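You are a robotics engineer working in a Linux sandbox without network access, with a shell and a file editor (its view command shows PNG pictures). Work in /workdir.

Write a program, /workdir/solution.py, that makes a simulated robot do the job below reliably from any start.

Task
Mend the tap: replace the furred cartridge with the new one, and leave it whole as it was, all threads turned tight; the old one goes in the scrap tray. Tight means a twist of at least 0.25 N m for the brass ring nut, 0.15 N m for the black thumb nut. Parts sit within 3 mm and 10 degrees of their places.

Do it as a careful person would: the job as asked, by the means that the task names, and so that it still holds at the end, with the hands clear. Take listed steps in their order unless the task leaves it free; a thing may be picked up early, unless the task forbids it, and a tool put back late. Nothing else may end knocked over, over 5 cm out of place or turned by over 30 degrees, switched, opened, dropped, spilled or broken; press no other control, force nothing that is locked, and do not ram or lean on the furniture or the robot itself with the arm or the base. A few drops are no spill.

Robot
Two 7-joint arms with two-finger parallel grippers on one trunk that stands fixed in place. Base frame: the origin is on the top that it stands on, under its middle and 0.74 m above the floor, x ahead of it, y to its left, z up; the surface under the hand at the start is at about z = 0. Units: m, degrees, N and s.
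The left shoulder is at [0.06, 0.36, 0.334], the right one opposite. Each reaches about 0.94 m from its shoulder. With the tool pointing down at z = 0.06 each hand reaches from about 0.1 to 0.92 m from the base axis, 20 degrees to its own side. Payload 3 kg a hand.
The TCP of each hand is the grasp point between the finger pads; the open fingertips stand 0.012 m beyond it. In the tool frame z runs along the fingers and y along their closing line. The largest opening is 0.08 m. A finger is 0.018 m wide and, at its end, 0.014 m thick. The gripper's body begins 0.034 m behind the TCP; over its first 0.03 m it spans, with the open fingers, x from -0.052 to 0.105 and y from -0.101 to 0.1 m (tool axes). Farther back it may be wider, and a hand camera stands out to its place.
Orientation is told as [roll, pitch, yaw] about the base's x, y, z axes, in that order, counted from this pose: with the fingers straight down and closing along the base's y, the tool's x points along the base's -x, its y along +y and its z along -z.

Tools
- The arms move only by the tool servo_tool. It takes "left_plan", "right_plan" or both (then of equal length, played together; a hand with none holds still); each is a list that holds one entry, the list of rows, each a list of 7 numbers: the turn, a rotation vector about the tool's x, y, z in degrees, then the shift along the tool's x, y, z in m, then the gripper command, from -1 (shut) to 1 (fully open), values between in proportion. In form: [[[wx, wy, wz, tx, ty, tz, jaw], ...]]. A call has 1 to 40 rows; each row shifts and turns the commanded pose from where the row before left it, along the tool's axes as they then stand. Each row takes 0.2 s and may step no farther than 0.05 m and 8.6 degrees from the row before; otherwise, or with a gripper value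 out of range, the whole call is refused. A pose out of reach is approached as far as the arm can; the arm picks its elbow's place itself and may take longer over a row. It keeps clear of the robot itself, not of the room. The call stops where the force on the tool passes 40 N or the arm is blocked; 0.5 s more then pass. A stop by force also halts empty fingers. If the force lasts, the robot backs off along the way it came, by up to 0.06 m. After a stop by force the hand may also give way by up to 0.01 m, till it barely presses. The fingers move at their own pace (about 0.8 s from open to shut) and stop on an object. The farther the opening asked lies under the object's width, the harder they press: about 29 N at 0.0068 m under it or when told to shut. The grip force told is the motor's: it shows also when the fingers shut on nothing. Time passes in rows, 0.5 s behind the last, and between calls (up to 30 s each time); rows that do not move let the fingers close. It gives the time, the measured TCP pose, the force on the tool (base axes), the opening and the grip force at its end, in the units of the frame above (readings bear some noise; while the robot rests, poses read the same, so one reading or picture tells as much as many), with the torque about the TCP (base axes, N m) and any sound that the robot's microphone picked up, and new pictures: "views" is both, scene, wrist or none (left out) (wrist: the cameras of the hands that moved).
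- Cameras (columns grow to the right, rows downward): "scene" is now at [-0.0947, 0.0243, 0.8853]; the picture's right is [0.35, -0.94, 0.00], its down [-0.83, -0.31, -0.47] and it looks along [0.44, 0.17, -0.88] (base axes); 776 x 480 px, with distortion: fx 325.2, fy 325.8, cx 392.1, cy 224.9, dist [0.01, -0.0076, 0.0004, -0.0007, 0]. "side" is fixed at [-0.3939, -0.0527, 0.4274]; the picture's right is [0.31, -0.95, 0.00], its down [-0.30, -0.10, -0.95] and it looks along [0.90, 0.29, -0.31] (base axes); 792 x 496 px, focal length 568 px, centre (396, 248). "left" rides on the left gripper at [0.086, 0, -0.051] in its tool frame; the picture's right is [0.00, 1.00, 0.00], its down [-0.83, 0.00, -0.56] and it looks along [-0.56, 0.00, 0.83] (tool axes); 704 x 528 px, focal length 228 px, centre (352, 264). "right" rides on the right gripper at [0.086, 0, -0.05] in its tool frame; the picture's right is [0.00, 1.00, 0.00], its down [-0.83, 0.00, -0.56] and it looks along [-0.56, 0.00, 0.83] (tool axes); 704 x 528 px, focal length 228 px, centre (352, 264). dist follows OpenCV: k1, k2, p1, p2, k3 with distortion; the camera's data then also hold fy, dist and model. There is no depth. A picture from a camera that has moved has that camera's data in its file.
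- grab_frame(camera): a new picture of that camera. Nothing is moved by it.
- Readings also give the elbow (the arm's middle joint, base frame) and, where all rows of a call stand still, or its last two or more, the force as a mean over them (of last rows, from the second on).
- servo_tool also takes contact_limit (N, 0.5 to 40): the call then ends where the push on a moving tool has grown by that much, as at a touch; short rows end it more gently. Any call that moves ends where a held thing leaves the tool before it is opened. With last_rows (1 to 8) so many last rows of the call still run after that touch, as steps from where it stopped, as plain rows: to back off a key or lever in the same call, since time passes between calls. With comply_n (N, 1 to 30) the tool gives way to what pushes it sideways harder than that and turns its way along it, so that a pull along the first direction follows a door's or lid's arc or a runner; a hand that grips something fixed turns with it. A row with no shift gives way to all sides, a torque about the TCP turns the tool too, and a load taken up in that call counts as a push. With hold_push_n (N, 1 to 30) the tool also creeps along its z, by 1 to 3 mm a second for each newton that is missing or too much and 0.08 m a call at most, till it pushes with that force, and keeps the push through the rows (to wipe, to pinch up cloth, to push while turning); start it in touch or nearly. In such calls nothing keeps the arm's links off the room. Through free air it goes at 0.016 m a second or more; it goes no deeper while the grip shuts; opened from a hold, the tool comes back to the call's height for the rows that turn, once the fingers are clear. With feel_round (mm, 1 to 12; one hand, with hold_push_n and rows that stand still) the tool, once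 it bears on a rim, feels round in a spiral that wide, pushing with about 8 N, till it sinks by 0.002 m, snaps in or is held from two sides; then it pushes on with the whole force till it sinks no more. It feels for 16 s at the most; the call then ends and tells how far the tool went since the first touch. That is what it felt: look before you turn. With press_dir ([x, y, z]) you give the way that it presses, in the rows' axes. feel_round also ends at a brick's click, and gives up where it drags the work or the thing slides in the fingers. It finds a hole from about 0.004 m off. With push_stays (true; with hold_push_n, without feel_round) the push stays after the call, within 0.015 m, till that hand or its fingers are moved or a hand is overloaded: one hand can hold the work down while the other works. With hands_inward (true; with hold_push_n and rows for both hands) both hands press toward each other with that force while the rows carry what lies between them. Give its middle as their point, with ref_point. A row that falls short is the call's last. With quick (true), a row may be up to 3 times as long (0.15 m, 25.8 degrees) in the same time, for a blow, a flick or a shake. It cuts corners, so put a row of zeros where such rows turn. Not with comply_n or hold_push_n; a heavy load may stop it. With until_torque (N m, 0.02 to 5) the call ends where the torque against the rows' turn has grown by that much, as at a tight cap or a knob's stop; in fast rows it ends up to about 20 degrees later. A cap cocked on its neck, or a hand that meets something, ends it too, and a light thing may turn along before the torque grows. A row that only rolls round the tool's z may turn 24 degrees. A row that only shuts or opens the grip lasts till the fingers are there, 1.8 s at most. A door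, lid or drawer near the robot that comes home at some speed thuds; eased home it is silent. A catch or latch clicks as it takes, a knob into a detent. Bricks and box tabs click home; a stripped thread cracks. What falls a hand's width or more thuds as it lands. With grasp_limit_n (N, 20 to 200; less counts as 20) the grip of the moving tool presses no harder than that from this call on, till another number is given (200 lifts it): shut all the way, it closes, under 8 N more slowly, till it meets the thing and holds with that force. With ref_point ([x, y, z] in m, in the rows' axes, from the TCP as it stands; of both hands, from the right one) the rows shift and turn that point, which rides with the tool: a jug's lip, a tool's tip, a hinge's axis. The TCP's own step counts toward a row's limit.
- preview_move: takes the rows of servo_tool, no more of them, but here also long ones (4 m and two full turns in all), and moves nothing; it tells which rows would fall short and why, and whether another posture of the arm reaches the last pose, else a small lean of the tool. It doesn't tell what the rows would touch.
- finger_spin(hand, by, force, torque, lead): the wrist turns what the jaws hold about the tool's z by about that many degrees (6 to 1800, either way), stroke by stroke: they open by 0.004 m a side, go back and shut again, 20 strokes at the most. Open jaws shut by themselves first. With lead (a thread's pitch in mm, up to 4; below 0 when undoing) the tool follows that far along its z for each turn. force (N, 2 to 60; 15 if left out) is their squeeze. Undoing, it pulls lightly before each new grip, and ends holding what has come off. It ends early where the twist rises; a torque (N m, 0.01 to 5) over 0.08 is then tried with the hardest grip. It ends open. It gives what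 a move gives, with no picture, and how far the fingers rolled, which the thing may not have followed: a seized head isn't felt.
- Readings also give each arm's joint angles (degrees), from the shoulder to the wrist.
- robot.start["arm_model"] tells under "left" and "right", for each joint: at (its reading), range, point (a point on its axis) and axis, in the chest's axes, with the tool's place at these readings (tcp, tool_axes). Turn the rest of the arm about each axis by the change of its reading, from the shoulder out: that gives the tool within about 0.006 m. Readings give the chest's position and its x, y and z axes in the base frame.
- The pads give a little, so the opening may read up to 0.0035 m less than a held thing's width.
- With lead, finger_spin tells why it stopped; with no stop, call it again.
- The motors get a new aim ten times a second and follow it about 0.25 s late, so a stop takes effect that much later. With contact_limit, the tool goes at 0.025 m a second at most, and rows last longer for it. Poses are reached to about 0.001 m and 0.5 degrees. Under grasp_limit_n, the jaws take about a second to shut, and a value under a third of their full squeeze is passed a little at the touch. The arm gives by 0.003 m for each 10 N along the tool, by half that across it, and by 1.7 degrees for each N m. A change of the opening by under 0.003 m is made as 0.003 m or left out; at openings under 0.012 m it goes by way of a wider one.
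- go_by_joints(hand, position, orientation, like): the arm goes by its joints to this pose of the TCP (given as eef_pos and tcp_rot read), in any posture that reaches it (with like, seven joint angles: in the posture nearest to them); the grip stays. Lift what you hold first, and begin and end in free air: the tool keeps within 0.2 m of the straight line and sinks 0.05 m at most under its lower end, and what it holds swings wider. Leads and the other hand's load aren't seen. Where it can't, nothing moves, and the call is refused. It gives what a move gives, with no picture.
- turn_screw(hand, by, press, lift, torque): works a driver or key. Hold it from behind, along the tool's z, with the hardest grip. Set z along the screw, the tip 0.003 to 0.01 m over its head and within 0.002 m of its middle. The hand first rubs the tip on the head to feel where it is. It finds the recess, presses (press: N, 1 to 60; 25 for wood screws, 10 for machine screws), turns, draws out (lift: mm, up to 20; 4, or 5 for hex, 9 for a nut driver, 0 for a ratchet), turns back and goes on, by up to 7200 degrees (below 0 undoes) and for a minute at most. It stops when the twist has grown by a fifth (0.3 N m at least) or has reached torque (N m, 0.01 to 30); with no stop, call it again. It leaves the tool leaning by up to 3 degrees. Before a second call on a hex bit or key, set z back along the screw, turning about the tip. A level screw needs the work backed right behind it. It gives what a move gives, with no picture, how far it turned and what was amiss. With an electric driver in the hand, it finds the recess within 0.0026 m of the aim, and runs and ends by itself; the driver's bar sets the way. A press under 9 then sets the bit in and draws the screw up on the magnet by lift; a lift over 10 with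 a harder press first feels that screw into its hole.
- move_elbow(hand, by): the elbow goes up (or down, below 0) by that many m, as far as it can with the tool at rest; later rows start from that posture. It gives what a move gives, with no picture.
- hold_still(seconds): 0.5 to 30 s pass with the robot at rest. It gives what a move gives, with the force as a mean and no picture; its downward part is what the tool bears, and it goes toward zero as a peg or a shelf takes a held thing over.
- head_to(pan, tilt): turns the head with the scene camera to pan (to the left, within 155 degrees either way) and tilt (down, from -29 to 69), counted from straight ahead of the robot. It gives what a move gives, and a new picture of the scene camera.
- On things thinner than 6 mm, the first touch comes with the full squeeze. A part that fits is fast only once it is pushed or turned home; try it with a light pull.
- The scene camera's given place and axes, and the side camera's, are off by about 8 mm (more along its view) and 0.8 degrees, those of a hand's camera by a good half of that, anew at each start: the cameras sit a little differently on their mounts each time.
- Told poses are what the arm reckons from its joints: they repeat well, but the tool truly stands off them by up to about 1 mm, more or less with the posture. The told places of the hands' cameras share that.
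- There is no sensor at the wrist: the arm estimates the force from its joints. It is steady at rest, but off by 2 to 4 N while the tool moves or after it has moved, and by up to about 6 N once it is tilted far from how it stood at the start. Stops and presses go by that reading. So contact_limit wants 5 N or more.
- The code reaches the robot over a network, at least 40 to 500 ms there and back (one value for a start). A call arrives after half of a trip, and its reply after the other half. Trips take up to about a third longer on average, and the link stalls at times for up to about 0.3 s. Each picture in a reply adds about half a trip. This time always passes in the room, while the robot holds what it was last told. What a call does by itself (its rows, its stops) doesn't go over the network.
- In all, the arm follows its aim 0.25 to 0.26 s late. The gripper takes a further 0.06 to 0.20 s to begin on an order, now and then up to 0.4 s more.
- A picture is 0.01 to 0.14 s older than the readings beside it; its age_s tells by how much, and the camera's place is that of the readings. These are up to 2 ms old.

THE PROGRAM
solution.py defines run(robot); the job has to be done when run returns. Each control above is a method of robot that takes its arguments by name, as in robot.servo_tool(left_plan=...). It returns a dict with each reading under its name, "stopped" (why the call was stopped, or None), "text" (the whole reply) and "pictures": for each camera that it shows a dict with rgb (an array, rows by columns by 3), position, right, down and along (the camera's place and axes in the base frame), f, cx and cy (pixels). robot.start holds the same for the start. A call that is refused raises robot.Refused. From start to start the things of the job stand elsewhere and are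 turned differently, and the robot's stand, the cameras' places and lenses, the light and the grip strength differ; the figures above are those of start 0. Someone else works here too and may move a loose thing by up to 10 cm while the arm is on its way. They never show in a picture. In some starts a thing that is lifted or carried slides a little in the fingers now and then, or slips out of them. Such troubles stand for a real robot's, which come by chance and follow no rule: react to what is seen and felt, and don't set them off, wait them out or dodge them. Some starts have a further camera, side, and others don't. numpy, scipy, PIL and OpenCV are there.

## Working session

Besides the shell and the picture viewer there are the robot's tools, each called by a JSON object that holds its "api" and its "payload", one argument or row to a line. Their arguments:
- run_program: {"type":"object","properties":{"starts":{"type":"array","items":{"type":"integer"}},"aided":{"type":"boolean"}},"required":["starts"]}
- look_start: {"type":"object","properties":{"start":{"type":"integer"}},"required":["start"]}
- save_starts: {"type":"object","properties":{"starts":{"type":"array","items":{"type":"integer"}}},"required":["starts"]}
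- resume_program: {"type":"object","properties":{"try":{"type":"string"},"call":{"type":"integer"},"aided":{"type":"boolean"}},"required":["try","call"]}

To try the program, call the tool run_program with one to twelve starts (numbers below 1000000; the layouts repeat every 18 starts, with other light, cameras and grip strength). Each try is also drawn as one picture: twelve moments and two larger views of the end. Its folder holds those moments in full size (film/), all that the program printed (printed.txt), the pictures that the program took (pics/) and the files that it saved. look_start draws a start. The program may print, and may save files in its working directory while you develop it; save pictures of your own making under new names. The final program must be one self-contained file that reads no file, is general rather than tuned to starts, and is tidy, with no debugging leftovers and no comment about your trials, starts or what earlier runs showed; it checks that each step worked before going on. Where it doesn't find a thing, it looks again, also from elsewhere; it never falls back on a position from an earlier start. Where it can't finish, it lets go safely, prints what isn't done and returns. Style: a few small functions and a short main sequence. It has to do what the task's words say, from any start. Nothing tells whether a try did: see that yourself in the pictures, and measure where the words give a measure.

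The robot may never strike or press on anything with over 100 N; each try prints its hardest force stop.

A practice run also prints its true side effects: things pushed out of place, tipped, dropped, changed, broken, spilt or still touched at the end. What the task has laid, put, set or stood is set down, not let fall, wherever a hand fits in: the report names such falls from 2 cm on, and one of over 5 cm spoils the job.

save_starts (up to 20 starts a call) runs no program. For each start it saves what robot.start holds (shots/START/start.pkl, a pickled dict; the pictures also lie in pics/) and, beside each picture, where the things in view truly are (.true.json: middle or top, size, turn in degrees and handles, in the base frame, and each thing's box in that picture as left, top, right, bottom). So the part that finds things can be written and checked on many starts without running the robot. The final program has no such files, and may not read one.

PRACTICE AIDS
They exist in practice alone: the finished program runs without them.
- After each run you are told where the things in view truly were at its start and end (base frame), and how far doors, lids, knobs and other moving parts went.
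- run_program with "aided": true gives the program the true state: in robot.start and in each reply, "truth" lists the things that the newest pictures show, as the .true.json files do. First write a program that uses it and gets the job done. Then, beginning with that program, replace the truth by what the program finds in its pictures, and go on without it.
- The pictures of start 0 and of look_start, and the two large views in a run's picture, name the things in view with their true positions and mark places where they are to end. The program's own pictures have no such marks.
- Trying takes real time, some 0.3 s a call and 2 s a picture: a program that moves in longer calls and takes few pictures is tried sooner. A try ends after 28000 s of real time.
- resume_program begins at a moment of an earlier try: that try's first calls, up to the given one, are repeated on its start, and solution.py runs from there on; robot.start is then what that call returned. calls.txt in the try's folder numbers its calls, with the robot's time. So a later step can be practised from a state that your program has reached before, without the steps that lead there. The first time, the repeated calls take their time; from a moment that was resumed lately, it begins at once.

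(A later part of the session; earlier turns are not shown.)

{"api": "run_program", "payload": {
  "starts": [132,133,134,135,136,137,138,139]
}}

```text
start 132: the program ran to its end; ended at 886 s after 255 calls; force stops 0; side effects: none; picture: runs/021_start132/film.png
truly, at the start (base frame, m): cartridge middle [0.166, -0.071, 0.04], turned 124.0 degrees; mixer lever middle [0.34, -0.212, 0.139], turned -45.0 degrees; chrome cover middle [0.318, -0.191, 0.112], turned -45.0 degrees; black thumb nut middle [0.318, -0.191, 0.158], turned -45.0 degrees; mixer scrap top [0.495, -0.382, 0.004], turned -45.0 degrees; leaflet middle [0.582, -0.022, 0.133], turned -26.0 degrees; scrap tray middle [0.495, -0.382, 0.015], turned -45.0 degrees
truly, at the end (base frame, m): cartridge middle [0.317, -0.192, 0.117], turned -46.0 degrees; mixer lever middle [0.34, -0.213, 0.139], turned -46.0 degrees; chrome cover middle [0.318, -0.191, 0.112], turned -18.0 degrees; black thumb nut middle [0.318, -0.191, 0.158], turned -23.0 degrees; furred cartridge middle [0.495, -0.381, 0.044], turned -89.0 degrees; mixer scrap top [0.495, -0.382, 0.004], turned -45.0 degrees; leaflet middle [0.582, -0.022, 0.133], turned -26.0 degrees; scrap tray middle [0.495, -0.382, 0.015], turned -45.0 degrees
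880 The tap is mended.

start 133: the program ran to its end; ended at 1124 s after 288 calls; force stops 0; side effects: none; picture: runs/021_start133/film.png
truly, at the start (base frame, m): cartridge middle [0.304, 0.49, 0.04], turned 7.0 degrees; mixer lever middle [0.353, 0.226, 0.139], turned -135.0 degrees; chrome cover middle [0.375, 0.247, 0.112], turned -135.0 degrees; black thumb nut middle [0.375, 0.247, 0.158], turned -135.0 degrees; mixer scrap top [0.184, 0.071, 0.004], turned -135.0 degrees; leaflet middle [0.558, 0.044, 0.133], turned -153.0 degrees
truly, at the end (base frame, m): cartridge middle [0.374, 0.248, 0.117], turned -137.0 degrees; mixer lever middle [0.353, 0.226, 0.139], turned -137.0 degrees; chrome cover middle [0.375, 0.247, 0.112], turned -144.0 degrees; black thumb nut middle [0.375, 0.247, 0.158], turned 31.0 degrees; furred cartridge middle [0.184, 0.071, 0.044], turned 162.0 degrees; mixer scrap top [0.184, 0.071, 0.004], turned -135.0 degrees; leaflet middle [0.558, 0.044, 0.133], turned -153.0 degrees; scrap tray middle [0.184, 0.071, 0.015], turned -135.0 degrees
1118 The tap is mended.

start 134: the program ran to its end; ended at 1017 s after 294 calls; force stops 1, the hardest at 40 N; side effects: none; picture: runs/021_start134/film.png
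truly, at the start (base frame, m): cartridge middle [0.265, -0.092, 0.04], turned 12.0 degrees; mixer lever middle [0.34, -0.212, 0.139], turned -45.0 degrees; chrome cover middle [0.318, -0.191, 0.112], turned -45.0 degrees; black thumb nut middle [0.318, -0.191, 0.158], turned -45.0 degrees; mixer scrap top [0.495, -0.382, 0.004], turned -45.0 degrees; leaflet middle [0.581, -0.022, 0.133], turned -30.0 degrees; scrap tray middle [0.495, -0.382, 0.015], turned -45.0 degrees
truly, at the end (base frame, m): cartridge middle [0.317, -0.192, 0.117], turned -45.0 degrees; mixer lever middle [0.34, -0.213, 0.139], turned -46.0 degrees; chrome cover middle [0.318, -0.191, 0.112], turned -54.0 degrees; black thumb nut middle [0.318, -0.191, 0.158], turned -99.0 degrees; furred cartridge middle [0.495, -0.382, 0.044], turned -90.0 degrees; mixer scrap top [0.495, -0.382, 0.004], turned -45.0 degrees; leaflet middle [0.581, -0.022, 0.133], turned -30.0 degrees; scrap tray middle [0.495, -0.382, 0.015], turned -45.0 degrees
1012 The tap is mended.

start 135: the program ran to its end; ended at 1061 s after 268 calls; force stops 1, the hardest at 55 N; side effects: none; picture: runs/021_start135/film.png
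truly, at the start (base frame, m): cartridge middle [0.47, 0.339, 0.04], turned 40.0 degrees; mixer lever middle [0.353, 0.226, 0.139], turned -135.0 degrees; chrome cover middle [0.375, 0.247, 0.112], turned -135.0 degrees; black thumb nut middle [0.375, 0.247, 0.158], turned -135.0 degrees; mixer scrap top [0.184, 0.071, 0.004], turned -135.0 degrees; leaflet middle [0.494, -0.022, 0.133], turned -128.0 degrees
truly, at the end (base frame, m): cartridge middle [0.374, 0.248, 0.117], turned -136.0 degrees; mixer lever middle [0.352, 0.226, 0.139], turned -136.0 degrees; chrome cover middle [0.375, 0.247, 0.112], turned -125.0 degrees; black thumb nut middle [0.375, 0.247, 0.158], turned 10.0 degrees; furred cartridge middle [0.183, 0.069, 0.044], turned 162.0 degrees; mixer scrap top [0.184, 0.071, 0.004], turned -135.0 degrees; leaflet middle [0.494, -0.022, 0.133], turned -128.0 degrees; scrap tray middle [0.184, 0.071, 0.015], turned -135.0 degrees
1056 The tap is mended.

start 136: the program ran to its end; ended at 1031 s after 268 calls; force stops 0; side effects: none; picture: runs/021_start136/film.png
truly, at the start (base frame, m): cartridge middle [0.22, -0.266, 0.04], turned -53.0 degrees; mixer lever middle [0.34, -0.212, 0.139], turned -45.0 degrees; chrome cover middle [0.318, -0.191, 0.112], turned -45.0 degrees; black thumb nut middle [0.318, -0.191, 0.158], turned -45.0 degrees; mixer scrap top [0.495, -0.382, 0.004], turned -45.0 degrees; leaflet middle [0.592, -0.084, 0.133], turned -27.0 degrees; scrap tray middle [0.495, -0.382, 0.015], turned -45.0 degrees
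truly, at the end (base frame, m): cartridge middle [0.317, -0.192, 0.118], turned -46.0 degrees; mixer lever middle [0.383, -0.541, 0.011], turned -108.0 degrees; brass ring nut middle [0.318, -0.191, 0.111], turned -5.0 degrees; chrome cover middle [0.463, -0.581, 0.014], turned -108.0 degrees; black thumb nut middle [0.202, -0.021, 0.009], turned -6.0 degrees; furred cartridge middle [0.495, -0.382, 0.044], turned -90.0 degrees; mixer scrap top [0.495, -0.382, 0.004], turned -45.0 degrees; scrap tray middle [0.495, -0.382, 0.015], turned -45.0 degrees; leaflet middle [0.592, -0.084, 0.133], turned -27.0 degrees
978 Trying again: the brass ring nut does not turn as it should.
982 Trying again: there is no free way for the hand.
987 Trying again: there is no free way for the hand.
991 Trying again: there is no free way for the hand.
996 Trying again: there is no free way for the hand.
1000 Trying again: there is no free way for the hand.
1005 Trying again: there is no free way for the hand.
1009 Trying again: there is no free way for the hand.
1014 Trying again: there is no free way for the hand.
1018 Trying again: there is no free way for the hand.
1022 Trying again: there is no free way for the hand.
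1027 Trying again: there is no free way for the hand.
1027 Stopped: too much went wrong. Not done: fit on the brass ring nut, fit on the chrome cover, fit on the mixer lever, fit on the black thumb nut.

start 137: the program ran to its end; ended at 1699 s after 363 calls; force stops 0; side effects: none; picture: runs/021_start137/film.png
truly, at the start (base frame, m): cartridge middle [0.511, 0.407, 0.04], turned 29.0 degrees; mixer lever middle [0.353, 0.226, 0.139], turned -135.0 degrees; chrome cover middle [0.375, 0.247, 0.112], turned -135.0 degrees; black thumb nut middle [0.375, 0.247, 0.158], turned -135.0 degrees; mixer scrap top [0.184, 0.071, 0.004], turned -135.0 degrees; leaflet middle [0.606, 0.057, 0.133], turned -140.0 degrees
truly, at the end (base frame, m): cartridge middle [0.374, 0.248, 0.117], turned -137.0 degrees; mixer lever middle [0.353, 0.226, 0.139], turned -137.0 degrees; chrome cover middle [0.375, 0.247, 0.112], turned -126.0 degrees; black thumb nut middle [0.375, 0.247, 0.158], turned -27.0 degrees; furred cartridge middle [0.184, 0.071, 0.044], turned 162.0 degrees; mixer scrap top [0.184, 0.071, 0.004], turned -135.0 degrees; leaflet middle [0.606, 0.057, 0.133], turned -140.0 degrees; scrap tray middle [0.184, 0.071, 0.015], turned -135.0 degrees
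523 Trying again: the jaws did not get what they were to take.
540 Trying again: the brass ring nut is not where it was.
896 Trying again: the brass ring nut does not turn as it should.
1694 The tap is mended.

start 138: the program ran to its end; ended at 1013 s after 286 calls; force stops 0; side effects: none; picture: runs/021_start138/film.png
truly, at the start (base frame, m): cartridge middle [0.433, 0.15, 0.04], turned -156.0 degrees; mixer lever middle [0.353, 0.226, 0.139], turned -135.0 degrees; chrome cover middle [0.375, 0.247, 0.112], turned -135.0 degrees; black thumb nut middle [0.375, 0.247, 0.158], turned -135.0 degrees; mixer scrap top [0.184, 0.071, 0.004], turned -135.0 degrees; leaflet middle [0.676, 0.07, 0.133], turned -136.0 degrees
truly, at the end (base frame, m): cartridge middle [0.374, 0.248, 0.117], turned -136.0 degrees; mixer lever middle [0.353, 0.226, 0.139], turned -136.0 degrees; chrome cover middle [0.375, 0.247, 0.112], turned -144.0 degrees; black thumb nut middle [0.375, 0.247, 0.158], turned 33.0 degrees; furred cartridge middle [0.184, 0.07, 0.044], turned 162.0 degrees; mixer scrap top [0.184, 0.071, 0.004], turned -135.0 degrees; scrap tray middle [0.184, 0.071, 0.015], turned -135.0 degrees; leaflet middle [0.676, 0.07, 0.133], turned -136.0 degrees
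1006 The tap is mended.

start 139: the program ran to its end; ended at 637 s after 224 calls; force stops 0; side effects: none; picture: runs/021_start139/film.png
truly, at the start (base frame, m): cartridge middle [0.084, -0.163, 0.04], turned 69.0 degrees; mixer lever middle [0.34, -0.212, 0.139], turned -45.0 degrees; chrome cover middle [0.318, -0.191, 0.112], turned -45.0 degrees; black thumb nut middle [0.318, -0.191, 0.158], turned -45.0 degrees; mixer scrap top [0.495, -0.382, 0.004], turned -45.0 degrees; leaflet middle [0.566, -0.01, 0.133], turned -61.0 degrees; scrap tray middle [0.495, -0.382, 0.015], turned -45.0 degrees
truly, at the end (base frame, m): cartridge middle [0.084, -0.163, 0.04], turned 69.0 degrees; mixer lever middle [0.389, -0.534, 0.011], turned -108.0 degrees; brass ring nut middle [0.469, -0.595, 0.009], turned -73.0 degrees; chrome cover middle [0.269, -0.055, 0.014], turned -18.0 degrees; black thumb nut middle [0.189, -0.015, 0.009], turned -24.0 degrees; furred cartridge middle [0.495, -0.382, 0.044], turned -90.0 degrees; mixer scrap top [0.495, -0.382, 0.004], turned -45.0 degrees; scrap tray middle [0.495, -0.382, 0.015], turned -45.0 degrees
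504 Trying again: the fingers met something on the way down.
516 Trying again: the fingers met something on the way down.
527 Trying again: the fingers met something on the way down.
539 Trying again: the fingers met something on the way down.
550 Trying again: the fingers met something on the way down.
561 Trying again: the fingers met something on the way down.
573 Trying again: the fingers met something on the way down.
584 Trying again: the fingers met something on the way down.
596 Trying again: the fingers met something on the way down.
607 Trying again: the fingers met something on the way down.
618 Trying again: the fingers met something on the way down.
630 Trying again: the fingers met something on the way down.
630 Stopped: too much went wrong. Not done: fit on the new cartridge, fit on the brass ring nut, fit on the chrome cover, fit on the mixer lever, fit on the black thumb nut.
```

```bash
cd /workdir && cat > /tmp/L.sh <<'EOF'
L () { grep -v '^ *[0-9]* *\. \|look v\|  any_grip\|  take \|  find\|  relay\|recover$' runs/*_start$1/log.txt | awk -v a=$2 -v b=$3 '$1>=a && $1<=b' | sed 's/black thumb nut/knob/g; s/mixer lever/lever/g; s/brass ring nut/ring/g; s/ cpu.*//; s/  */ /g' | cut -c1-170; }
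M () { cat runs/*_start$1/log.txt | awk -v a=$2 -v b=$3 '$1>=a && $1<=b' | sed 's/black thumb nut/knob/g; s/mixer lever/lever/g; s/brass ring nut/ring/g; s/ cpu.*//; s/  */ /g; s/ TRUE.*//; s/, /,/g; s/ like .*//; s/stopped in row \([0-9]*\) ([a-z ]*): the force on the tool/STOP\1/' | cut -c1-${4:-190}; }
EOF
source /tmp/L.sh; M 136 640 985 210 | tail -48
```

```text
 671 insert (318.4 -190.8 121.0 y-45 t180)
 676 . r creep (318.4 -191.2 125.9 y-46 t0) gap 47.9 F [-1.4,-0.4,2.2] q [34,-14,-1,173,-1,21,-101] STOP16 changed by as much as was asked; the 
 676 spin ring@(318.4 -190.8 107.0 y-45 t0) 1
 697 . r spin (318.4 -190.9 124.4 y134 t0) gap 73.1 F [-1.6,-0.1,0.3] q [8,-15,32,172,22,22,64] ['fingers rolled: 360.0']
 698 . r rows (318.4 -190.9 124.3 y134 t0) gap 60.2 F [-1.6,0.0,0.3] q [8,-15,32,172,22,22,64] 
 699 . r rows (318.7 -191.0 126.3 y134 t0) gap 60.2 F [-1.7,-0.8,0.8] q [8,-16,32,172,21,23,64] 
 730 . r spin (318.0 -190.8 124.6 y134 t0) gap 73.1 F [-2.2,-0.3,0.3] q [9,-15,30,172,21,22,65] ['fingers rolled: 360.0']
 731 . r rows (318.0 -190.8 124.5 y134 t0) gap 60.2 F [-2.3,-0.3,0.3] q [9,-15,30,172,21,22,65] 
 732 . r rows (318.0 -190.5 125.9 y134 t0) gap 60.2 F [-1.8,-0.8,-1.0] q [9,-15,31,172,20,23,66] 
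 763 . r spin (318.4 -191.0 124.4 y134 t0) gap 72.2 F [-0.9,-0.3,0.7] q [10,-15,29,172,19,23,66] ['fingers rolled: 360.0']
 765 . r rows (318.4 -191.0 124.3 y134 t0) gap 60.2 F [-0.9,-0.3,0.7] q [10,-15,29,172,19,22,66] 
 766 . r rows (318.7 -191.0 125.8 y134 t0) gap 60.2 F [-0.8,-0.9,0.0] q [10,-15,29,172,19,23,66] 
 800 . r spin (317.7 -190.5 128.4 y134 t0) gap 72.2 F [-1.9,-0.2,1.6] q [10,-16,30,172,20,23,66] ['fingers rolled: 360.0']
 801 . r rows (317.7 -190.5 128.4 y134 t0) gap 60.2 F [-1.9,-0.2,1.6] q [10,-16,30,172,20,23,66] 
 802 . r rows (317.9 -190.6 126.4 y134 t0) gap 60.2 F [-2.4,-0.9,1.2] q [10,-15,29,172,20,23,65] 
 803 . r rows (318.4 -191.2 125.7 y134 t0) gap 60.2 F [-2.3,-0.1,1.2] q [9,-15,30,172,19,22,66] 
 867 . r spin (317.5 -191.9 125.0 y43 t0) gap 73.4 F [-1.7,-0.9,-0.1] q [-33,-63,86,166,79,64,120] ['fingers rolled: 243.0']
 869 . r rows (317.5 -191.9 124.9 y43 t0) gap 60.5 F [-1.8,-0.9,0.0] q [-33,-63,86,166,79,64,120] 
 870 . r rows (317.5 -191.9 124.9 y43 t0) gap 60.5 F [-1.8,-0.8,0.0] q [-33,-63,86,166,79,64,120] 
 871 . r rows (317.5 -191.9 124.9 y43 t0) gap 60.5 F [-1.8,-0.8,0.0] q [-33,-63,86,166,79,64,120] 
 872 . r rows (317.5 -191.9 124.9 y43 t0) gap 60.5 F [-1.8,-0.9,0.0] q [-33,-63,86,166,79,64,120] 
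 873 . r rows (317.5 -191.9 124.9 y43 t0) gap 60.5 F [-1.8,-0.9,0.0] q [-33,-63,86,166,79,64,120] 
 904 . r spin (317.5 -191.8 124.5 y43 t0) gap 48.4 F [-1.2,-0.9,0.9] q [-33,-63,87,166,80,65,120] the arm has no room for the strokes ['fingers rolled: 2.0']
 905 . r rows (317.5 -191.8 124.5 y43 t0) gap 60.2 F [-0.9,-1.2,1.2] q [-33,-63,87,166,80,65,120] 
 906 . r rows (317.5 -191.8 124.5 y43 t0) gap 60.2 F [-0.9,-1.2,1.2] q [-33,-63,87,166,80,65,120] 
 907 . r rows (317.5 -191.8 124.5 y43 t0) gap 60.2 F [-0.9,-1.2,1.1] q [-33,-63,87,166,80,65,120] 
 909 . r rows (317.5 -191.8 124.5 y43 t0) gap 60.2 F [-0.9,-1.2,1.1] q [-33,-63,87,166,80,65,120] 
 910 . r rows (317.5 -191.8 124.5 y43 t0) gap 60.2 F [-0.9,-1.2,1.1] q [-33,-63,87,166,80,65,120] 
 941 . r spin (317.5 -191.7 124.0 y43 t0) gap 48.4 F [-1.2,-0.9,1.4] q [-34,-64,87,166,80,66,120] the arm has no room for the strokes ['fingers rolled: 2.0']
 943 . r rows (317.5 -191.7 124.0 y43 t0) gap 60.2 F [-0.8,-1.1,1.1] q [-34,-64,87,166,80,66,120] 
 944 . r rows (317.5 -191.7 124.0 y43 t0) gap 60.2 F [-0.8,-1.1,1.1] q [-34,-64,87,166,80,66,120] 
 945 . r rows (317.6 -191.7 124.0 y43 t0) gap 60.2 F [-0.9,-1.1,1.0] q [-34,-64,87,166,80,66,120] 
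 946 . r rows (317.6 -191.7 124.0 y43 t0) gap 60.2 F [-0.8,-1.1,1.1] q [-34,-64,87,166,80,66,120] 
 947 . r rows (317.6 -191.7 124.0 y43 t0) gap 60.2 F [-0.8,-1.1,1.1] q [-34,-64,87,166,80,66,120] 
 978 . r spin (317.6 -191.6 123.7 y42 t0) gap 48.4 F [-1.3,-0.9,1.3] q [-34,-64,87,166,80,66,120] the arm has no room for the strokes ['fingers rolled: 2.0']
 978 !!! Trying again: the ring does not turn as it should.
 978 recover
 980 . r rows (317.6 -191.7 123.7 y42 t0) gap 70.3 F [-0.8,-1.2,1.3] q [-34,-64,87,166,80,66,120] 
 981 . r rows (317.6 -191.7 123.7 y42 t0) gap 70.3 F [-0.9,-1.3,1.3] q [-34,-64,87,166,80,66,120] 
 981 fit_on ring@(318.4 -190.8 107.0 y-45 t0)
 981 take ring@(318.4 -190.8 107.0 y-45 t0)
 982 . r rows (317.6 -191.7 123.7 y42 t0) gap 70.3 F [-0.9,-1.3,1.3] q [-34,-64,87,166,80,66,120] 
 982 !!! Trying again: there is no free way for the hand.
 982 recover
 984 . r rows (317.6 -191.7 123.7 y42 t0) gap 80.1 F [-0.9,-1.3,1.3] q [-34,-64,87,166,80,66,120] 
 985 . r rows (317.6 -191.7 123.7 y42 t0) gap 80.1 F [-0.9,-1.2,1.3] q [-34,-64,87,166,80,66,120] 
 985 fit_on ring@(318.4 -190.8 107.0 y-45 t0)
 985 take ring@(318.4 -190.8 107.0 y-45 t0)
```

```bash
cd /workdir && source /tmp/L.sh; M 139 480 517 230 | tail -30
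```

```text
 493 fit_on new cartridge@(82.2 -162.9 0.0 y69 t0)
 493 relay new cartridge@(82.2 -162.9 0.0 y69 t0)
 493 take new cartridge@(82.2 -162.9 0.0 y69 t0)
 493 any_grip new cartridge@(82.2 -162.9 0.0 y69 t0)
 493 = any_grip new cartridge@(82.2 -162.9 0.0 y69 t0) [right (82.2 -162.9 64.0 y159 t125) 0.009] share 0.59 
 495 . r rows (496.0 -382.0 157.5 y-90 t0) gap 30.5 F [0.3,-0.5,-0.2] q [-3,0,0,149,0,32,-93] 
 499 . r joints (178.5 -200.1 149.7 y159 t55) gap 30.5 F [1.0,-0.9,0.2] q [21,-12,2,169,37,73,16]
 500 . r rows (179.9 -200.5 136.7 y159 t55) gap 30.5 F [-2.1,-1.5,2.2] q [21,-8,2,168,38,70,14] 
 500 look v034
 500 = confirm new cartridge@(82.1 -162.2 0.0 y69 t0) share 0.56 
 503 . r creep (150.4 -189.5 114.8 y159 t55) gap 30.5 F [-0.4,-0.3,0.2] q [25,-6,5,172,45,65,12] 
 504 . r creep (150.5 -189.5 114.9 y159 t55) gap 30.5 F [-0.5,-0.4,0.3] q [25,-6,5,172,45,65,12] 
 504 !!! Trying again: the fingers met something on the way down.
 504 recover
 506 . r rows (150.4 -189.5 114.8 y159 t55) gap 52.6 F [-0.5,-0.5,0.4] q [25,-6,5,172,45,65,12] 
 509 . r rows (243.2 -225.6 185.2 y159 t55) gap 52.6 F [-1.0,-1.4,-0.2] q [16,-10,-3,159,28,82,17] 
 509 fit_on new cartridge@(82.1 -162.2 0.0 y69 t0)
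 509 relay new cartridge@(82.1 -162.2 0.0 y69 t0)
 509 take new cartridge@(82.1 -162.2 0.0 y69 t0)
 509 any_grip new cartridge@(82.1 -162.2 0.0 y69 t0)
 509 = any_grip new cartridge@(82.1 -162.2 0.0 y69 t0) [right (82.1 -162.2 64.0 y159 t125) 0.009] share 0.56 
 510 . r rows (243.3 -225.5 185.2 y159 t55) gap 31.4 F [-0.9,-1.4,-0.5] q [16,-10,-3,159,28,82,17] 
 512 . r joints (179.0 -199.3 136.8 y159 t55) gap 31.4 F [0.4,-0.9,-0.1] q [21,-8,2,168,38,70,15]
 512 look v035
 512 = confirm new cartridge@(82.3 -162.3 0.0 y69 t0) share 0.55 
 515 . r creep (148.8 -187.6 113.9 y159 t55) gap 31.4 F [-1.3,-1.6,1.3] q [25,-6,6,172,46,64,12] 
 516 . r creep (148.8 -187.6 114.0 y159 t55) gap 31.4 F [-1.3,-1.5,1.3] q [25,-6,6,172,46,64,12] 
 516 !!! Trying again: the fingers met something on the way down.
 516 recover
 517 . r rows (148.8 -187.6 113.9 y159 t55) gap 53.5 F [-1.3,-1.7,1.3] q [25,-6,6,172,46,64,12] 
```

```bash
cd /workdir; source /tmp/L.sh; M 137 600 1330 200 | grep -v " rows \| joints \|look v" | tail -42; for n in 132 133 134 135 138; do echo "== $n"; M $n 0 2000 | awk '/spin ring.* 1$/{f=1} /confirm/{f=0} f&&/ spin \(/' | sed 's/ gap.* q / /; s/the twist.*asked/TIGHT/' | cut -c1-150; done
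```

```text
 626 . l spin (374.8 247.3 125.7 y27 t0) gap 73.3 F [-1.4,0.9,0.0] q [50,-11,-34,168,-16,23,-123] ['fingers rolled: 360.0']
 658 . l spin (374.8 247.2 124.3 y26 t1) gap 72.5 F [-2.2,1.2,1.0] q [50,-11,-35,167,-16,23,-124] ['fingers rolled: 360.0']
 706 . l spin (374.8 247.2 126.2 y28 t0) gap 73.3 F [-1.3,1.7,0.5] q [45,-11,-29,168,-14,22,-123] ['fingers rolled: 360.0']
 752 . l spin (375.4 247.7 127.0 y26 t0) gap 72.2 F [-3.2,0.4,-0.2] q [45,-11,-30,168,-15,22,-124] ['fingers rolled: 360.0']
 802 . l spin (376.7 247.4 126.2 y9 t0) gap 72.9 F [-1.0,1.7,-0.2] q [67,-14,-55,166,-29,25,-131] ['fingers rolled: 360.0']
 838 . l spin (377.3 249.1 126.8 y10 t0) gap 73.6 F [-0.8,0.0,-0.2] q [48,-11,-33,168,-16,22,-139] ['fingers rolled: 360.0']
 896 . l spin (374.7 247.8 126.2 y70 t1) gap 73.6 F [-1.6,1.2,0.2] q [33,-10,-15,168,-8,21,-85] ['fingers rolled: 360.0']
 896 !!! Trying again: the ring does not turn as it should.
 896 recover
 899 fit_on ring@(375.0 247.3 107.0 y-135 t0)
 899 take ring@(375.0 247.3 107.0 y-135 t0)
 901 = confirm ring@(375.0 247.3 101.2 y-135 t0) share 0.72 
 905 . l creep (375.7 247.0 124.9 y81 t0) gap 69.6 F [-1.9,2.1,0.1] q [31,-10,-12,168,-6,22,-75] 
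 908 spin ring@(375.0 247.3 101.2 y-135 t0) -1
 939 . l spin (375.1 247.8 127.0 y-126 t1) gap 73.6 F [-1.0,1.3,1.1] q [8,-10,13,168,8,23,68] it turns too hard,or the strokes slip,at about 0.58 N m ['fingers rolled: -320.0']
 976 . l spin (375.0 247.2 125.6 y-126 t1) gap 73.3 F [-2.2,1.0,-0.8] q [5,-10,17,167,7,23,69] ['fingers rolled: -360.0']
 1013 . l spin (374.6 246.6 125.6 y-126 t0) gap 73.3 F [-1.6,1.9,-1.0] q [-16,-12,41,167,20,23,60] ['fingers rolled: -360.0']
 1050 . l spin (375.2 247.8 126.4 y-126 t0) gap 73.3 F [-1.7,0.4,-0.5] q [-16,-12,41,167,21,23,60] ['fingers rolled: -360.0']
 1090 . l spin (373.9 245.9 130.1 y-126 t1) gap 72.5 F [-0.2,0.4,-1.9] q [-17,-14,43,167,22,24,60] ['fingers rolled: -360.0']
 1127 . l spin (375.7 248.6 129.0 y-126 t0) gap 73.3 F [-0.1,1.4,-1.0] q [-18,-13,44,167,22,24,58] ['fingers rolled: -360.0']
 1162 . l spin (373.8 246.7 134.0 y-126 t0) gap 48.1 F [-2.0,2.4,-3.0] q [-14,-14,40,168,22,25,59] it has come off its thread and is still held ['fingers rolled: -360.0']
 1166 = grasp [-1.2 -0. 2.4] tilt 0.4 turn 0.4 share 0.60 (374.7 247.1 180.5 y-45 t0) 
 1166 insert (375.0 247.3 121.0 y171 t180)
 1171 . l creep (374.4 247.2 134.8 y171 t0) gap 48.1 F [-1.8,0.7,-2.2] q [19,-12,1,168,1,23,10] STOP15 changed by as much as was asked; the 
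 1172 . l creep (374.7 247.4 134.5 y171 t0) gap 48.1 F [-2.5,0.9,-2.2] q [19,-12,1,168,1,23,10] STOP2 changed by as much as was asked; the c 
 1176 . l feel (373.9 247.4 128.9 y171 t0) gap 48.1 F [-2.3,0.1,0.3] q [19,-10,1,168,1,22,10] stopped in row 4 (left hand): it sank and bears again,or is held from two sides; the comm 
 1178 . l creep (373.9 247.3 128.9 y171 t0) gap 48.1 F [-2.3,0.8,0.4] q [19,-10,1,168,1,22,10] STOP2 changed by as much as was asked; the c 
 1178 . l creep (373.9 247.3 128.9 y171 t0) gap 48.1 F [-2.5,0.9,0.9] q [19,-10,1,168,1,22,10] STOP2 changed by as much as was asked; the c 
 1182 . l feel (373.9 247.3 128.8 y171 t0) gap 48.1 F [-2.3,0.4,0.7] q [19,-10,1,168,1,22,10] stopped in row 4 (left hand): it sank and bears again,or is held from two sides; the comm 
 1183 . l creep (373.9 247.3 128.8 y171 t0) gap 48.1 F [-2.1,0.7,0.5] q [19,-10,1,168,1,22,10] STOP2 changed by as much as was asked; the c 
 1184 . l creep (373.9 247.3 128.8 y171 t0) gap 48.1 F [-2.1,0.8,0.5] q [19,-10,1,168,1,22,10] STOP2 changed by as much as was asked; the c 
 1188 . l feel (373.9 247.3 128.7 y171 t0) gap 48.1 F [-1.9,1.4,0.2] q [18,-10,2,168,1,22,10] stopped in row 4 (left hand): it sank and bears again,or is held from two sides; the comm 
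 1189 . l creep (373.9 247.3 128.7 y171 t0) gap 48.1 F [-2.9,1.0,1.0] q [18,-10,2,168,1,22,10] STOP2 changed by as much as was asked; the c 
 1190 . l creep (373.9 247.3 128.7 y171 t0) gap 48.1 F [-2.5,1.0,0.9] q [18,-10,1,168,1,22,10] STOP2 changed by as much as was asked; the c 
 1194 . l feel (374.0 247.3 128.7 y171 t0) gap 48.1 F [-2.5,0.5,0.5] q [18,-10,2,168,1,22,10] stopped in row 4 (left hand): it sank and bears again,or is held from two sides; the comm 
 1194 spin ring@(375.0 247.3 107.0 y-135 t0) 1
 1214 . l spin (374.5 247.6 126.6 y-10 t0) gap 73.3 F [-1.8,1.6,0.9] q [49,-12,-34,168,-17,23,-158] ['fingers rolled: 360.0']
 1248 . l spin (374.9 247.3 124.6 y-9 t0) gap 73.3 F [-1.0,1.7,0.7] q [50,-11,-34,167,-16,23,-158] ['fingers rolled: 360.0']
 1279 . l spin (375.6 247.4 124.6 y-10 t0) gap 73.3 F [-1.2,1.2,-0.6] q [51,-11,-36,168,-17,22,-159] ['fingers rolled: 360.0']
== 132
 595 . r spin (318.8 -190.5 124.0 y170 t0) [10,-14,29,172,19,22,31] ['fingers rolled: 360.0']
 631 . r spin (318.5 -190.3 124.2 y170 t0) [10,-15,29,172,20,23,30] ['fingers rolled: 360.0']
 664 . r spin (318.4 -190.5 123.7 y170 t1) [9,-15,31,172,18,22,32] ['fingers rolled: 360.0']
 685 . r spin (318.7 -190.2 125.2 y177 t0) [11,-15,27,172,18,22,24] TIGHT for ['fingers rolled: 45.0']
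== 133
 668 . l spin (375.2 247.3 123.2 y44 t1) [24,-9,-4,169,-3,20,-115] ['fingers rolled: 360.0']
 700 . l spin (375.9 247.9 124.2 y44 t1) [25,-9,-7,168,-4,20,-114] ['fingers rolled: 360.0']
 732 . l spin (375.1 247.1 123.6 y44 t1) [27,-9,-8,168,-2,22,-115] ['fingers rolled: 360.0']
 780 . l spin (376.7 248.5 127.0 y44 t0) [27,-10,-9,168,-4,22,-113] ['fingers rolled: 360.0']
 838 . l spin (376.0 247.7 125.4 y-147 t1) [5,-10,16,167,7,23,48] ['fingers rolled: 360.0']
 887 . l spin (375.3 248.3 126.3 y86 t1) [22,-10,-2,168,-2,22,-72] ['fingers rolled: 360.0']
 923 . l spin (375.4 247.1 127.1 y91 t0) [41,-11,-25,168,-12,23,-61] TIGHT for ['fingers rolled: 214.0']
== 134
 599 . r spin (317.5 -190.8 123.6 y134 t0) [8,-15,32,172,22,22,64] ['fingers rolled: 360.0']
 633 . r spin (317.4 -190.9 123.9 y134 t1) [8,-15,31,172,19,23,67] ['fingers rolled: 360.0']
 674 . r spin (317.8 -191.4 124.3 y-165 t0) [19,-14,18,172,11,21,11] ['fingers rolled: 359.0']
 717 . r spin (318.6 -191.2 124.1 y-160 t0) [21,-14,15,172,10,21,6] TIGHT for ['fingers rolled: 175.0']
== 135
 586 . l spin (374.7 247.4 123.4 y44 t0) [23,-9,-4,168,-3,22,-114] ['fingers rolled: 360.0']
 621 . l spin (374.5 247.3 124.0 y44 t0) [26,-9,-7,168,-3,21,-114] ['fingers rolled: 360.0']
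 652 . l spin (374.7 247.4 125.2 y44 t1) [27,-10,-8,168,-3,22,-115] ['fingers rolled: 360.0']
 727 . l spin (374.9 247.7 125.7 y-154 t0) [6,-10,16,168,8,22,40] ['fingers rolled: 360.0']
 753 . l spin (374.4 247.4 125.4 y-12 t0) [35,-10,-18,168,-9,21,-166] TIGHT for ['fingers rolled: 205.0']
== 138
 688 . l spin (374.5 247.2 124.4 y44 t0) [23,-9,-4,168,-3,21,-114] ['fingers rolled: 360.0']
 724 . l spin (374.7 247.5 123.1 y45 t1) [25,-9,-6,168,-3,20,-114] ['fingers rolled: 360.0']
 759 . l spin (374.6 247.6 124.5 y44 t1) [27,-9,-8,168,-3,22,-115] ['fingers rolled: 360.0']
 774 . l spin (374.8 247.6 126.2 y33 t0) [28,-10,-10,168,-4,22,-124] TIGHT for ['fingers rolled: 11.0']
```

```bash
cd /workdir; ls; ls runs | tail -12; wc -l src/*.py; cat src/d_arm.py
```

```text
build.sh
dev
old
pics
runs
shots
solution.py
src
start0
020_start3
020_start4
020_start7
020_start8
021_start132
021_start133
021_start134
021_start135
021_start136
021_start137
021_start138
021_start139
  132 src/a_geometry.py
  228 src/b_things.py
  221 src/c_sight.py
  251 src/d_arm.py
  198 src/e_find.py
  383 src/f_job.py
 1413 total


# --------------------------------------------------------------------- arm

def lean(tool):
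    return tilt(tool @ DOWN)


def hover(tool):
    """Where the straight, slow approach to a pose begins."""
    return tool @ twist((0, 0, -np.clip(0.2 - tool[2, 3], 0.035, 0.09) - lean(tool) / 1500))


def stages(way, bend, roll):
    """Joint angles along a way, so close that no joint bends and the tool doesn't roll by more between them."""
    return [way[0]] + [joints for a, b in zip(way, way[1:]) for joints in
                       np.linspace(a, b, int((abs(b - a) / ([bend] * 6 + [roll])).max()) + 2)[1:]]


class Arm:
    """One arm: its readings, its kinematics and its moves.

    grasp is the load's pose in the tool's frame; mount corrects the told pose of the hand's camera.
    aim is the pose that it last set out for; mishaps are such poses after which something went wrong.
    """

    def __init__(self, robot, hand):
        self.robot, self.hand, self.reply = robot, hand, robot.start
        self.model = {key: np.array(value) for key, value in robot.start["arm_model"][hand].items()}
        self.chest, self.home = np.eye(4), np.eye(4)
        self.chest[:3] = np.c_[np.transpose(robot.start["chest axes"]), robot.start["chest position"]]
        self.home[:3] = np.c_[self.model["tool_axes"].T, self.model["tcp"]]
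        self.screws = np.zeros((7, 4, 4))
        self.screws[:, :3, :3] = np.cross(np.eye(3), self.model["axis"][:, None])
        self.screws[:, :3, 3] = np.cross(self.model["point"], self.model["axis"])
        self.shoulder, self.side = apply(self.chest, self.model["point"][0]), self.model["axis"][0, 2]
        self.jaw, self.mount, self.calibrated = 1.0, np.eye(4), False
        self.load = self.grasp = self.held_gap = None
        self.aim, self.mishaps = self.pose, []
        self.bearing = heading(self.pose[:3, 3] - self.shoulder)
        self.choose_parking([0.4], np.zeros((1, 3)))

    def choose_parking(self, heights, points):
        """Where the arm waits: drawn in, near the bearing that it began at, and as high as there is room."""
        for z, turn in product(heights, (0, 8, -8, 16, -16, 24, -24)):
            goal = pose((*self.shoulder[:2], z), self.bearing + turn) @ pose(0.34 * X) @ DOWN
            if (joints := self.solve(goal)) is not None and self.clearance(joints, points, 0.08) > 0.025:
                self.parking, self.points_at_rest = goal, self.points(joints)
                return

    def read(self, name):
        return np.array(self.reply[f"{self.hand}_{name}"])

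    @property
    def pose(self):
        return pose(self.read("eef_pos"), *self.read("tcp_rot")[::-1]) @ DOWN

    @property
    def gap(self):
        return float(self.read("finger_gap"))

    @property
    def parked(self):
        return apart(self.pose, self.parking) < 0.02

    @property
    def slipped(self):
        return self.load and ("left the tool" in (self.reply["stopped"] or "") or abs(self.gap - self.held_gap) > 0.004)

    def forward(self, joints):
        """The tool's pose, and each joint's place and axis."""
        angles = np.radians(joints - self.model["at"])[:, None, None]
        steps = np.eye(4) + np.sin(angles) * self.screws + (1 - np.cos(angles)) * self.screws @ self.screws
        links = np.array(list(accumulate(steps, np.matmul, initial=self.chest)))[1:]
        places, axes = [np.einsum("jik,jk->ji", links[:, :3, :3], self.model[key]) for key in ("point", "axis")]
        return links[-1] @ self.home, places + links[:, :3, 3], axes

    def refine(self, joints, goal):
        """Joint angles for a pose, found from a guess with the third joint left as it is, or None."""
        for _ in range(14):
            tool, places, axes = self.forward(joints)
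            error = np.r_[goal[:3, 3] - tool[:3, 3], turn_of(goal @ inv(tool))]
            if norm(error) < 2e-4:
                return joints
            jacobian = np.c_[np.cross(axes, tool[:3, 3] - places), axes].T * [1, 1, 0, 1, 1, 1, 1]
            step = jacobian.T @ np.linalg.solve(jacobian @ jacobian.T + 1e-4 * np.eye(6), error)
            joints = joints + np.degrees(step) / max(1, abs(step).max() / 0.4)
        return None

    def room(self, joints):
        return np.minimum(joints - self.model["range"][:, 0], self.model["range"][:, 1] - joints)

    def solve(self, goal):
        """Joint angles for a pose, with the elbow straight up and clear of the limits, or None."""
        bearing = heading(goal[:3, 3] - 0.2 * goal[:3, 2] - self.shoulder)
        roll = bearing + 90 - heading(goal[:3, 1] + goal[:3, 2] * goal[2, 1] / (1.001 - goal[2, 2]))
        joints = self.refine(np.array([self.side * bearing, 0, 0, 140, 0, 40, self.side * roll]), goal)
        if joints is None:
            return None
        middle = self.model["range"].mean(1)
        joints = (joints - middle + 180) % 360 + middle - 180
        return joints if (self.room(joints) > [20, 10, 0, 0.5, 15, 12, 10]).all() and joints[3] > 35 else None

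    def wrist(self, joints):
        """The tool's pose, and the middles of balls of 0.07 m that cover the wrist, the forearm and the elbow."""
        tool, places, _ = self.forward(joints)
        return tool, np.array([tool[:3, 3] - 0.155 * tool[:3, 2], tool[:3, 3] - 0.23 * tool[:3, 2],
                               *np.linspace(places[5], places[3], 4)])

    def points(self, joints):
        """Points that stand for this hand, wrist and shoulder, for the other arm to keep clear of."""
        tool, balls = self.wrist(joints)
        shoulder = self.shoulder + np.r_[np.outer((-0.07, 0.07), self.forward(joints)[2][1]), np.outer((0, -0.1, -0.2), Z)]
        hand, spokes = hand_points(self.gap), Rotation.create_group("I").apply(X)
        return np.concatenate([apply(tool, hand), *(balls[:, None] + 0.07 * spokes), *(shoulder[:, None] + 0.1 * spokes)])

    def hand_clearance(self, tool, points, gap):
        """How near the hand and its load come to the points, and the gripper's body to the table."""
        local = apply(inv(tool), points[cdist([tool[:3, 3] - 0.04 * tool[:3, 2]], points)[0] < 0.16])
        of_load = box_distance(apply(inv(self.grasp), local), self.load.low, self.load.high) if self.load else 1
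        return min(hand_distance(local, gap), of_load, bottom(tool, BODY_CORNERS))

    def clearance(self, joints, points, gap):
        """The same for all of the arm from the elbow on."""
        tool, balls = self.wrist(joints)
        return min(self.hand_clearance(tool, points, gap), cdist(balls, points).min() - 0.07, balls[:, 2].min() - 0.07)

    def mishaps_near(self, goal):
        return sum(apart(goal, mishap) < 0.04 and turned(goal, mishap) < 25 for mishap in self.mishaps)

    def cost(self, goal, points, gap, margin):
        """How awkward it is to come down to a pose; infinite if it is out of reach or too near the points."""
        if self.hand_clearance(goal, points, gap) < margin or (low := self.solve(goal)) is None:
            return np.inf
        high = self.solve(hover(goal))
        if high is None or self.clearance(high, points, gap) < 0.022 or self.solve(between(goal, hover(goal), 0.5)) is None:
            return np.inf
        if any(self.clearance(joints, points, gap) < margin for joints in np.linspace(low, high, 4, endpoint=False)):
            return np.inf
        strain = 1 - np.minimum(self.room(low), self.room(high)) / [30, 20, 1, 8, 30, 20, 60]
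        return strain.clip(0).sum() + abs(high[6] - self.read("joint angles")[6]) / 400 + 2 * self.mishaps_near(hover(goal))

    def call(self, tool, **options):
        """Use a tool of the robot; tell why it stopped, if it did."""
        self.reply = getattr(self.robot, tool)(**options)
        if self.slipped:
            raise Retry(f"the {self.load.name} slipped")
        return self.reply["stopped"] or ""

    def follow(self, path, **options):
        """Run through the poses, one a row."""
        steps = [inv(a) @ b for a, b in zip([self.pose] + path, path)]
        rows = [[*np.degrees(turn_of(step)).tolist(), *step[:3, 3].tolist(), self.jaw] for step in steps]
        for first in range(0, len(rows), 40):
            plan = {f"{self.hand}_plan": [rows[first:first + 40]]}
            if stopped := self.call("servo_tool", views="none", **plan, **options):
                return stopped
        return ""

    def move(self, goal, step=0.012, **options):
        start = self.pose
        rows = int(max(apart(start, goal) / step, turned(start, goal) / 6)) + 1
        return self.follow([between(start, goal, (k + 1) / rows) for k in range(rows)], **options)

    def settle(self, goal, within=0.0005):
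        """Go straight to a pose, in a few goes if need be."""
        for _ in range(4):
            if apart(self.pose, goal) < within and turned(self.pose, goal) < 1200 * within:
                return
            if stopped := self.move(goal):
                raise Retry(f"the {self.hand} hand was stopped ({stopped})")
        if apart(self.pose, goal) > 0.004:
            raise Retry(f"the {self.hand} hand fell short")

    def creep(self, goal, force=7):
        """Go slowly toward a pose till something is touched; tell how far short it ended."""
        for _ in range(2):
            self.move(goal, step=0.005, contact_limit=force)
            if apart(self.pose, goal) < 0.005:
                break
        return apart(self.pose, goal)

    def jaws(self, gap):
        self.jaw = float(np.clip(gap / 0.04 - 1, -1, 1))
        self.follow([self.pose])

    def close_on(self, goal, width):
        """From over a pose, come down to it and shut the jaws on something of that width."""
        if self.creep(goal) > 0.004:
            raise Retry("the fingers met something on the way down")
        self.settle(goal)
        self.jaws(0)
        if abs(self.gap - width) > 0.004:
            raise Retry("the jaws did not get what they were to take")

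    def hold(self, part, grasp):
        self.load, self.grasp, self.held_gap, self.jaw, part.pose = part, grasp, self.gap, -1.0, None

    def withdraw(self):
        self.jaws(opening(self.gap))
        self.move(hover(self.pose))

    def let_go(self):
        self.load.pose, self.load = self.pose @ self.grasp, None
        self.withdraw()

    def in_free_air(self, joints, points):
        tool = self.forward(joints)[0]
        lowest = bottom(tool @ self.grasp, self.load.corners) if self.load else tool[2, 3]
        return lowest > 0.05 and self.clearance(joints, points, self.gap) > 0.02

    def route(self, goal, points):
        """The lowest and straightest clear way to over a pose, as joint angles to pass, or None."""
        now = self.read("joint angles")
        for detour, height in product((0, -0.07, 0.07, -0.14, 0.14), np.arange(0.1, 0.5, 0.025)):
            first, last = [raised(end, max(0, height - end[2, 3])) for end in (self.pose, goal)]
            way = [self.refine(now, first), self.solve(last)]
            if way[0] is None or self.room(way[0]).min() < (-3 if lean(first) < 3 else 1):
                way[0] = now
            if detour and way[1] is not None:
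                halfway = self.forward(np.mean(way, axis=0))[0]
                outward = pose(yaw=heading(halfway[:3, 3] - self.shoulder))[:3, 0]
                way.insert(1, self.solve(twist(detour * outward) @ halfway))
            if all(joints is not None for joints in way) and all(self.in_free_air(joints, points) for joints in stages(way, 4, 10)):
                return way
        return None

    def swing(self, joints):
        """Go by the joints to a posture; if that is refused, follow the same way in rows."""
        tool = self.forward(joints)[0]
        orientation = Rotation.from_matrix((tool @ DOWN)[:3, :3]).as_euler("xyz", degrees=True)
        try:
            stopped = self.call("go_by_joints", hand=self.hand, position=tool[:3, 3].tolist(),
                                orientation=orientation.tolist(), like=joints.tolist())
        except self.robot.Refused:
            stopped = self.follow([self.forward(on)[0] for on in stages([self.read("joint angles"), joints], 1, 3)[1:]])
        if stopped or apart(self.pose, tool) > 0.02:
            raise Retry(f"the {self.hand} hand did not get there ({stopped or 'out of reach'})")

    def travel(self, goal, points):
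        """Rise, go across by the joints in short stages, and come down to a pose."""
        self.aim = goal
        if apart(self.pose, goal) < 0.015 and turned(self.pose, goal) < 16:
            return self.settle(goal, 0.0015)
        if (way := self.route(goal, points)) is None:
            raise Retry("there is no free way for the hand")
        if (rise := self.forward(way[0])[0][2, 3] - self.pose[2, 3]) > 0.005:
            self.move(raised(self.pose, rise))
        for joints in stages([self.read("joint angles")] + way[1:], 60, 360)[1:]:
            self.swing(joints)
        self.settle(goal, 0.0015)
```

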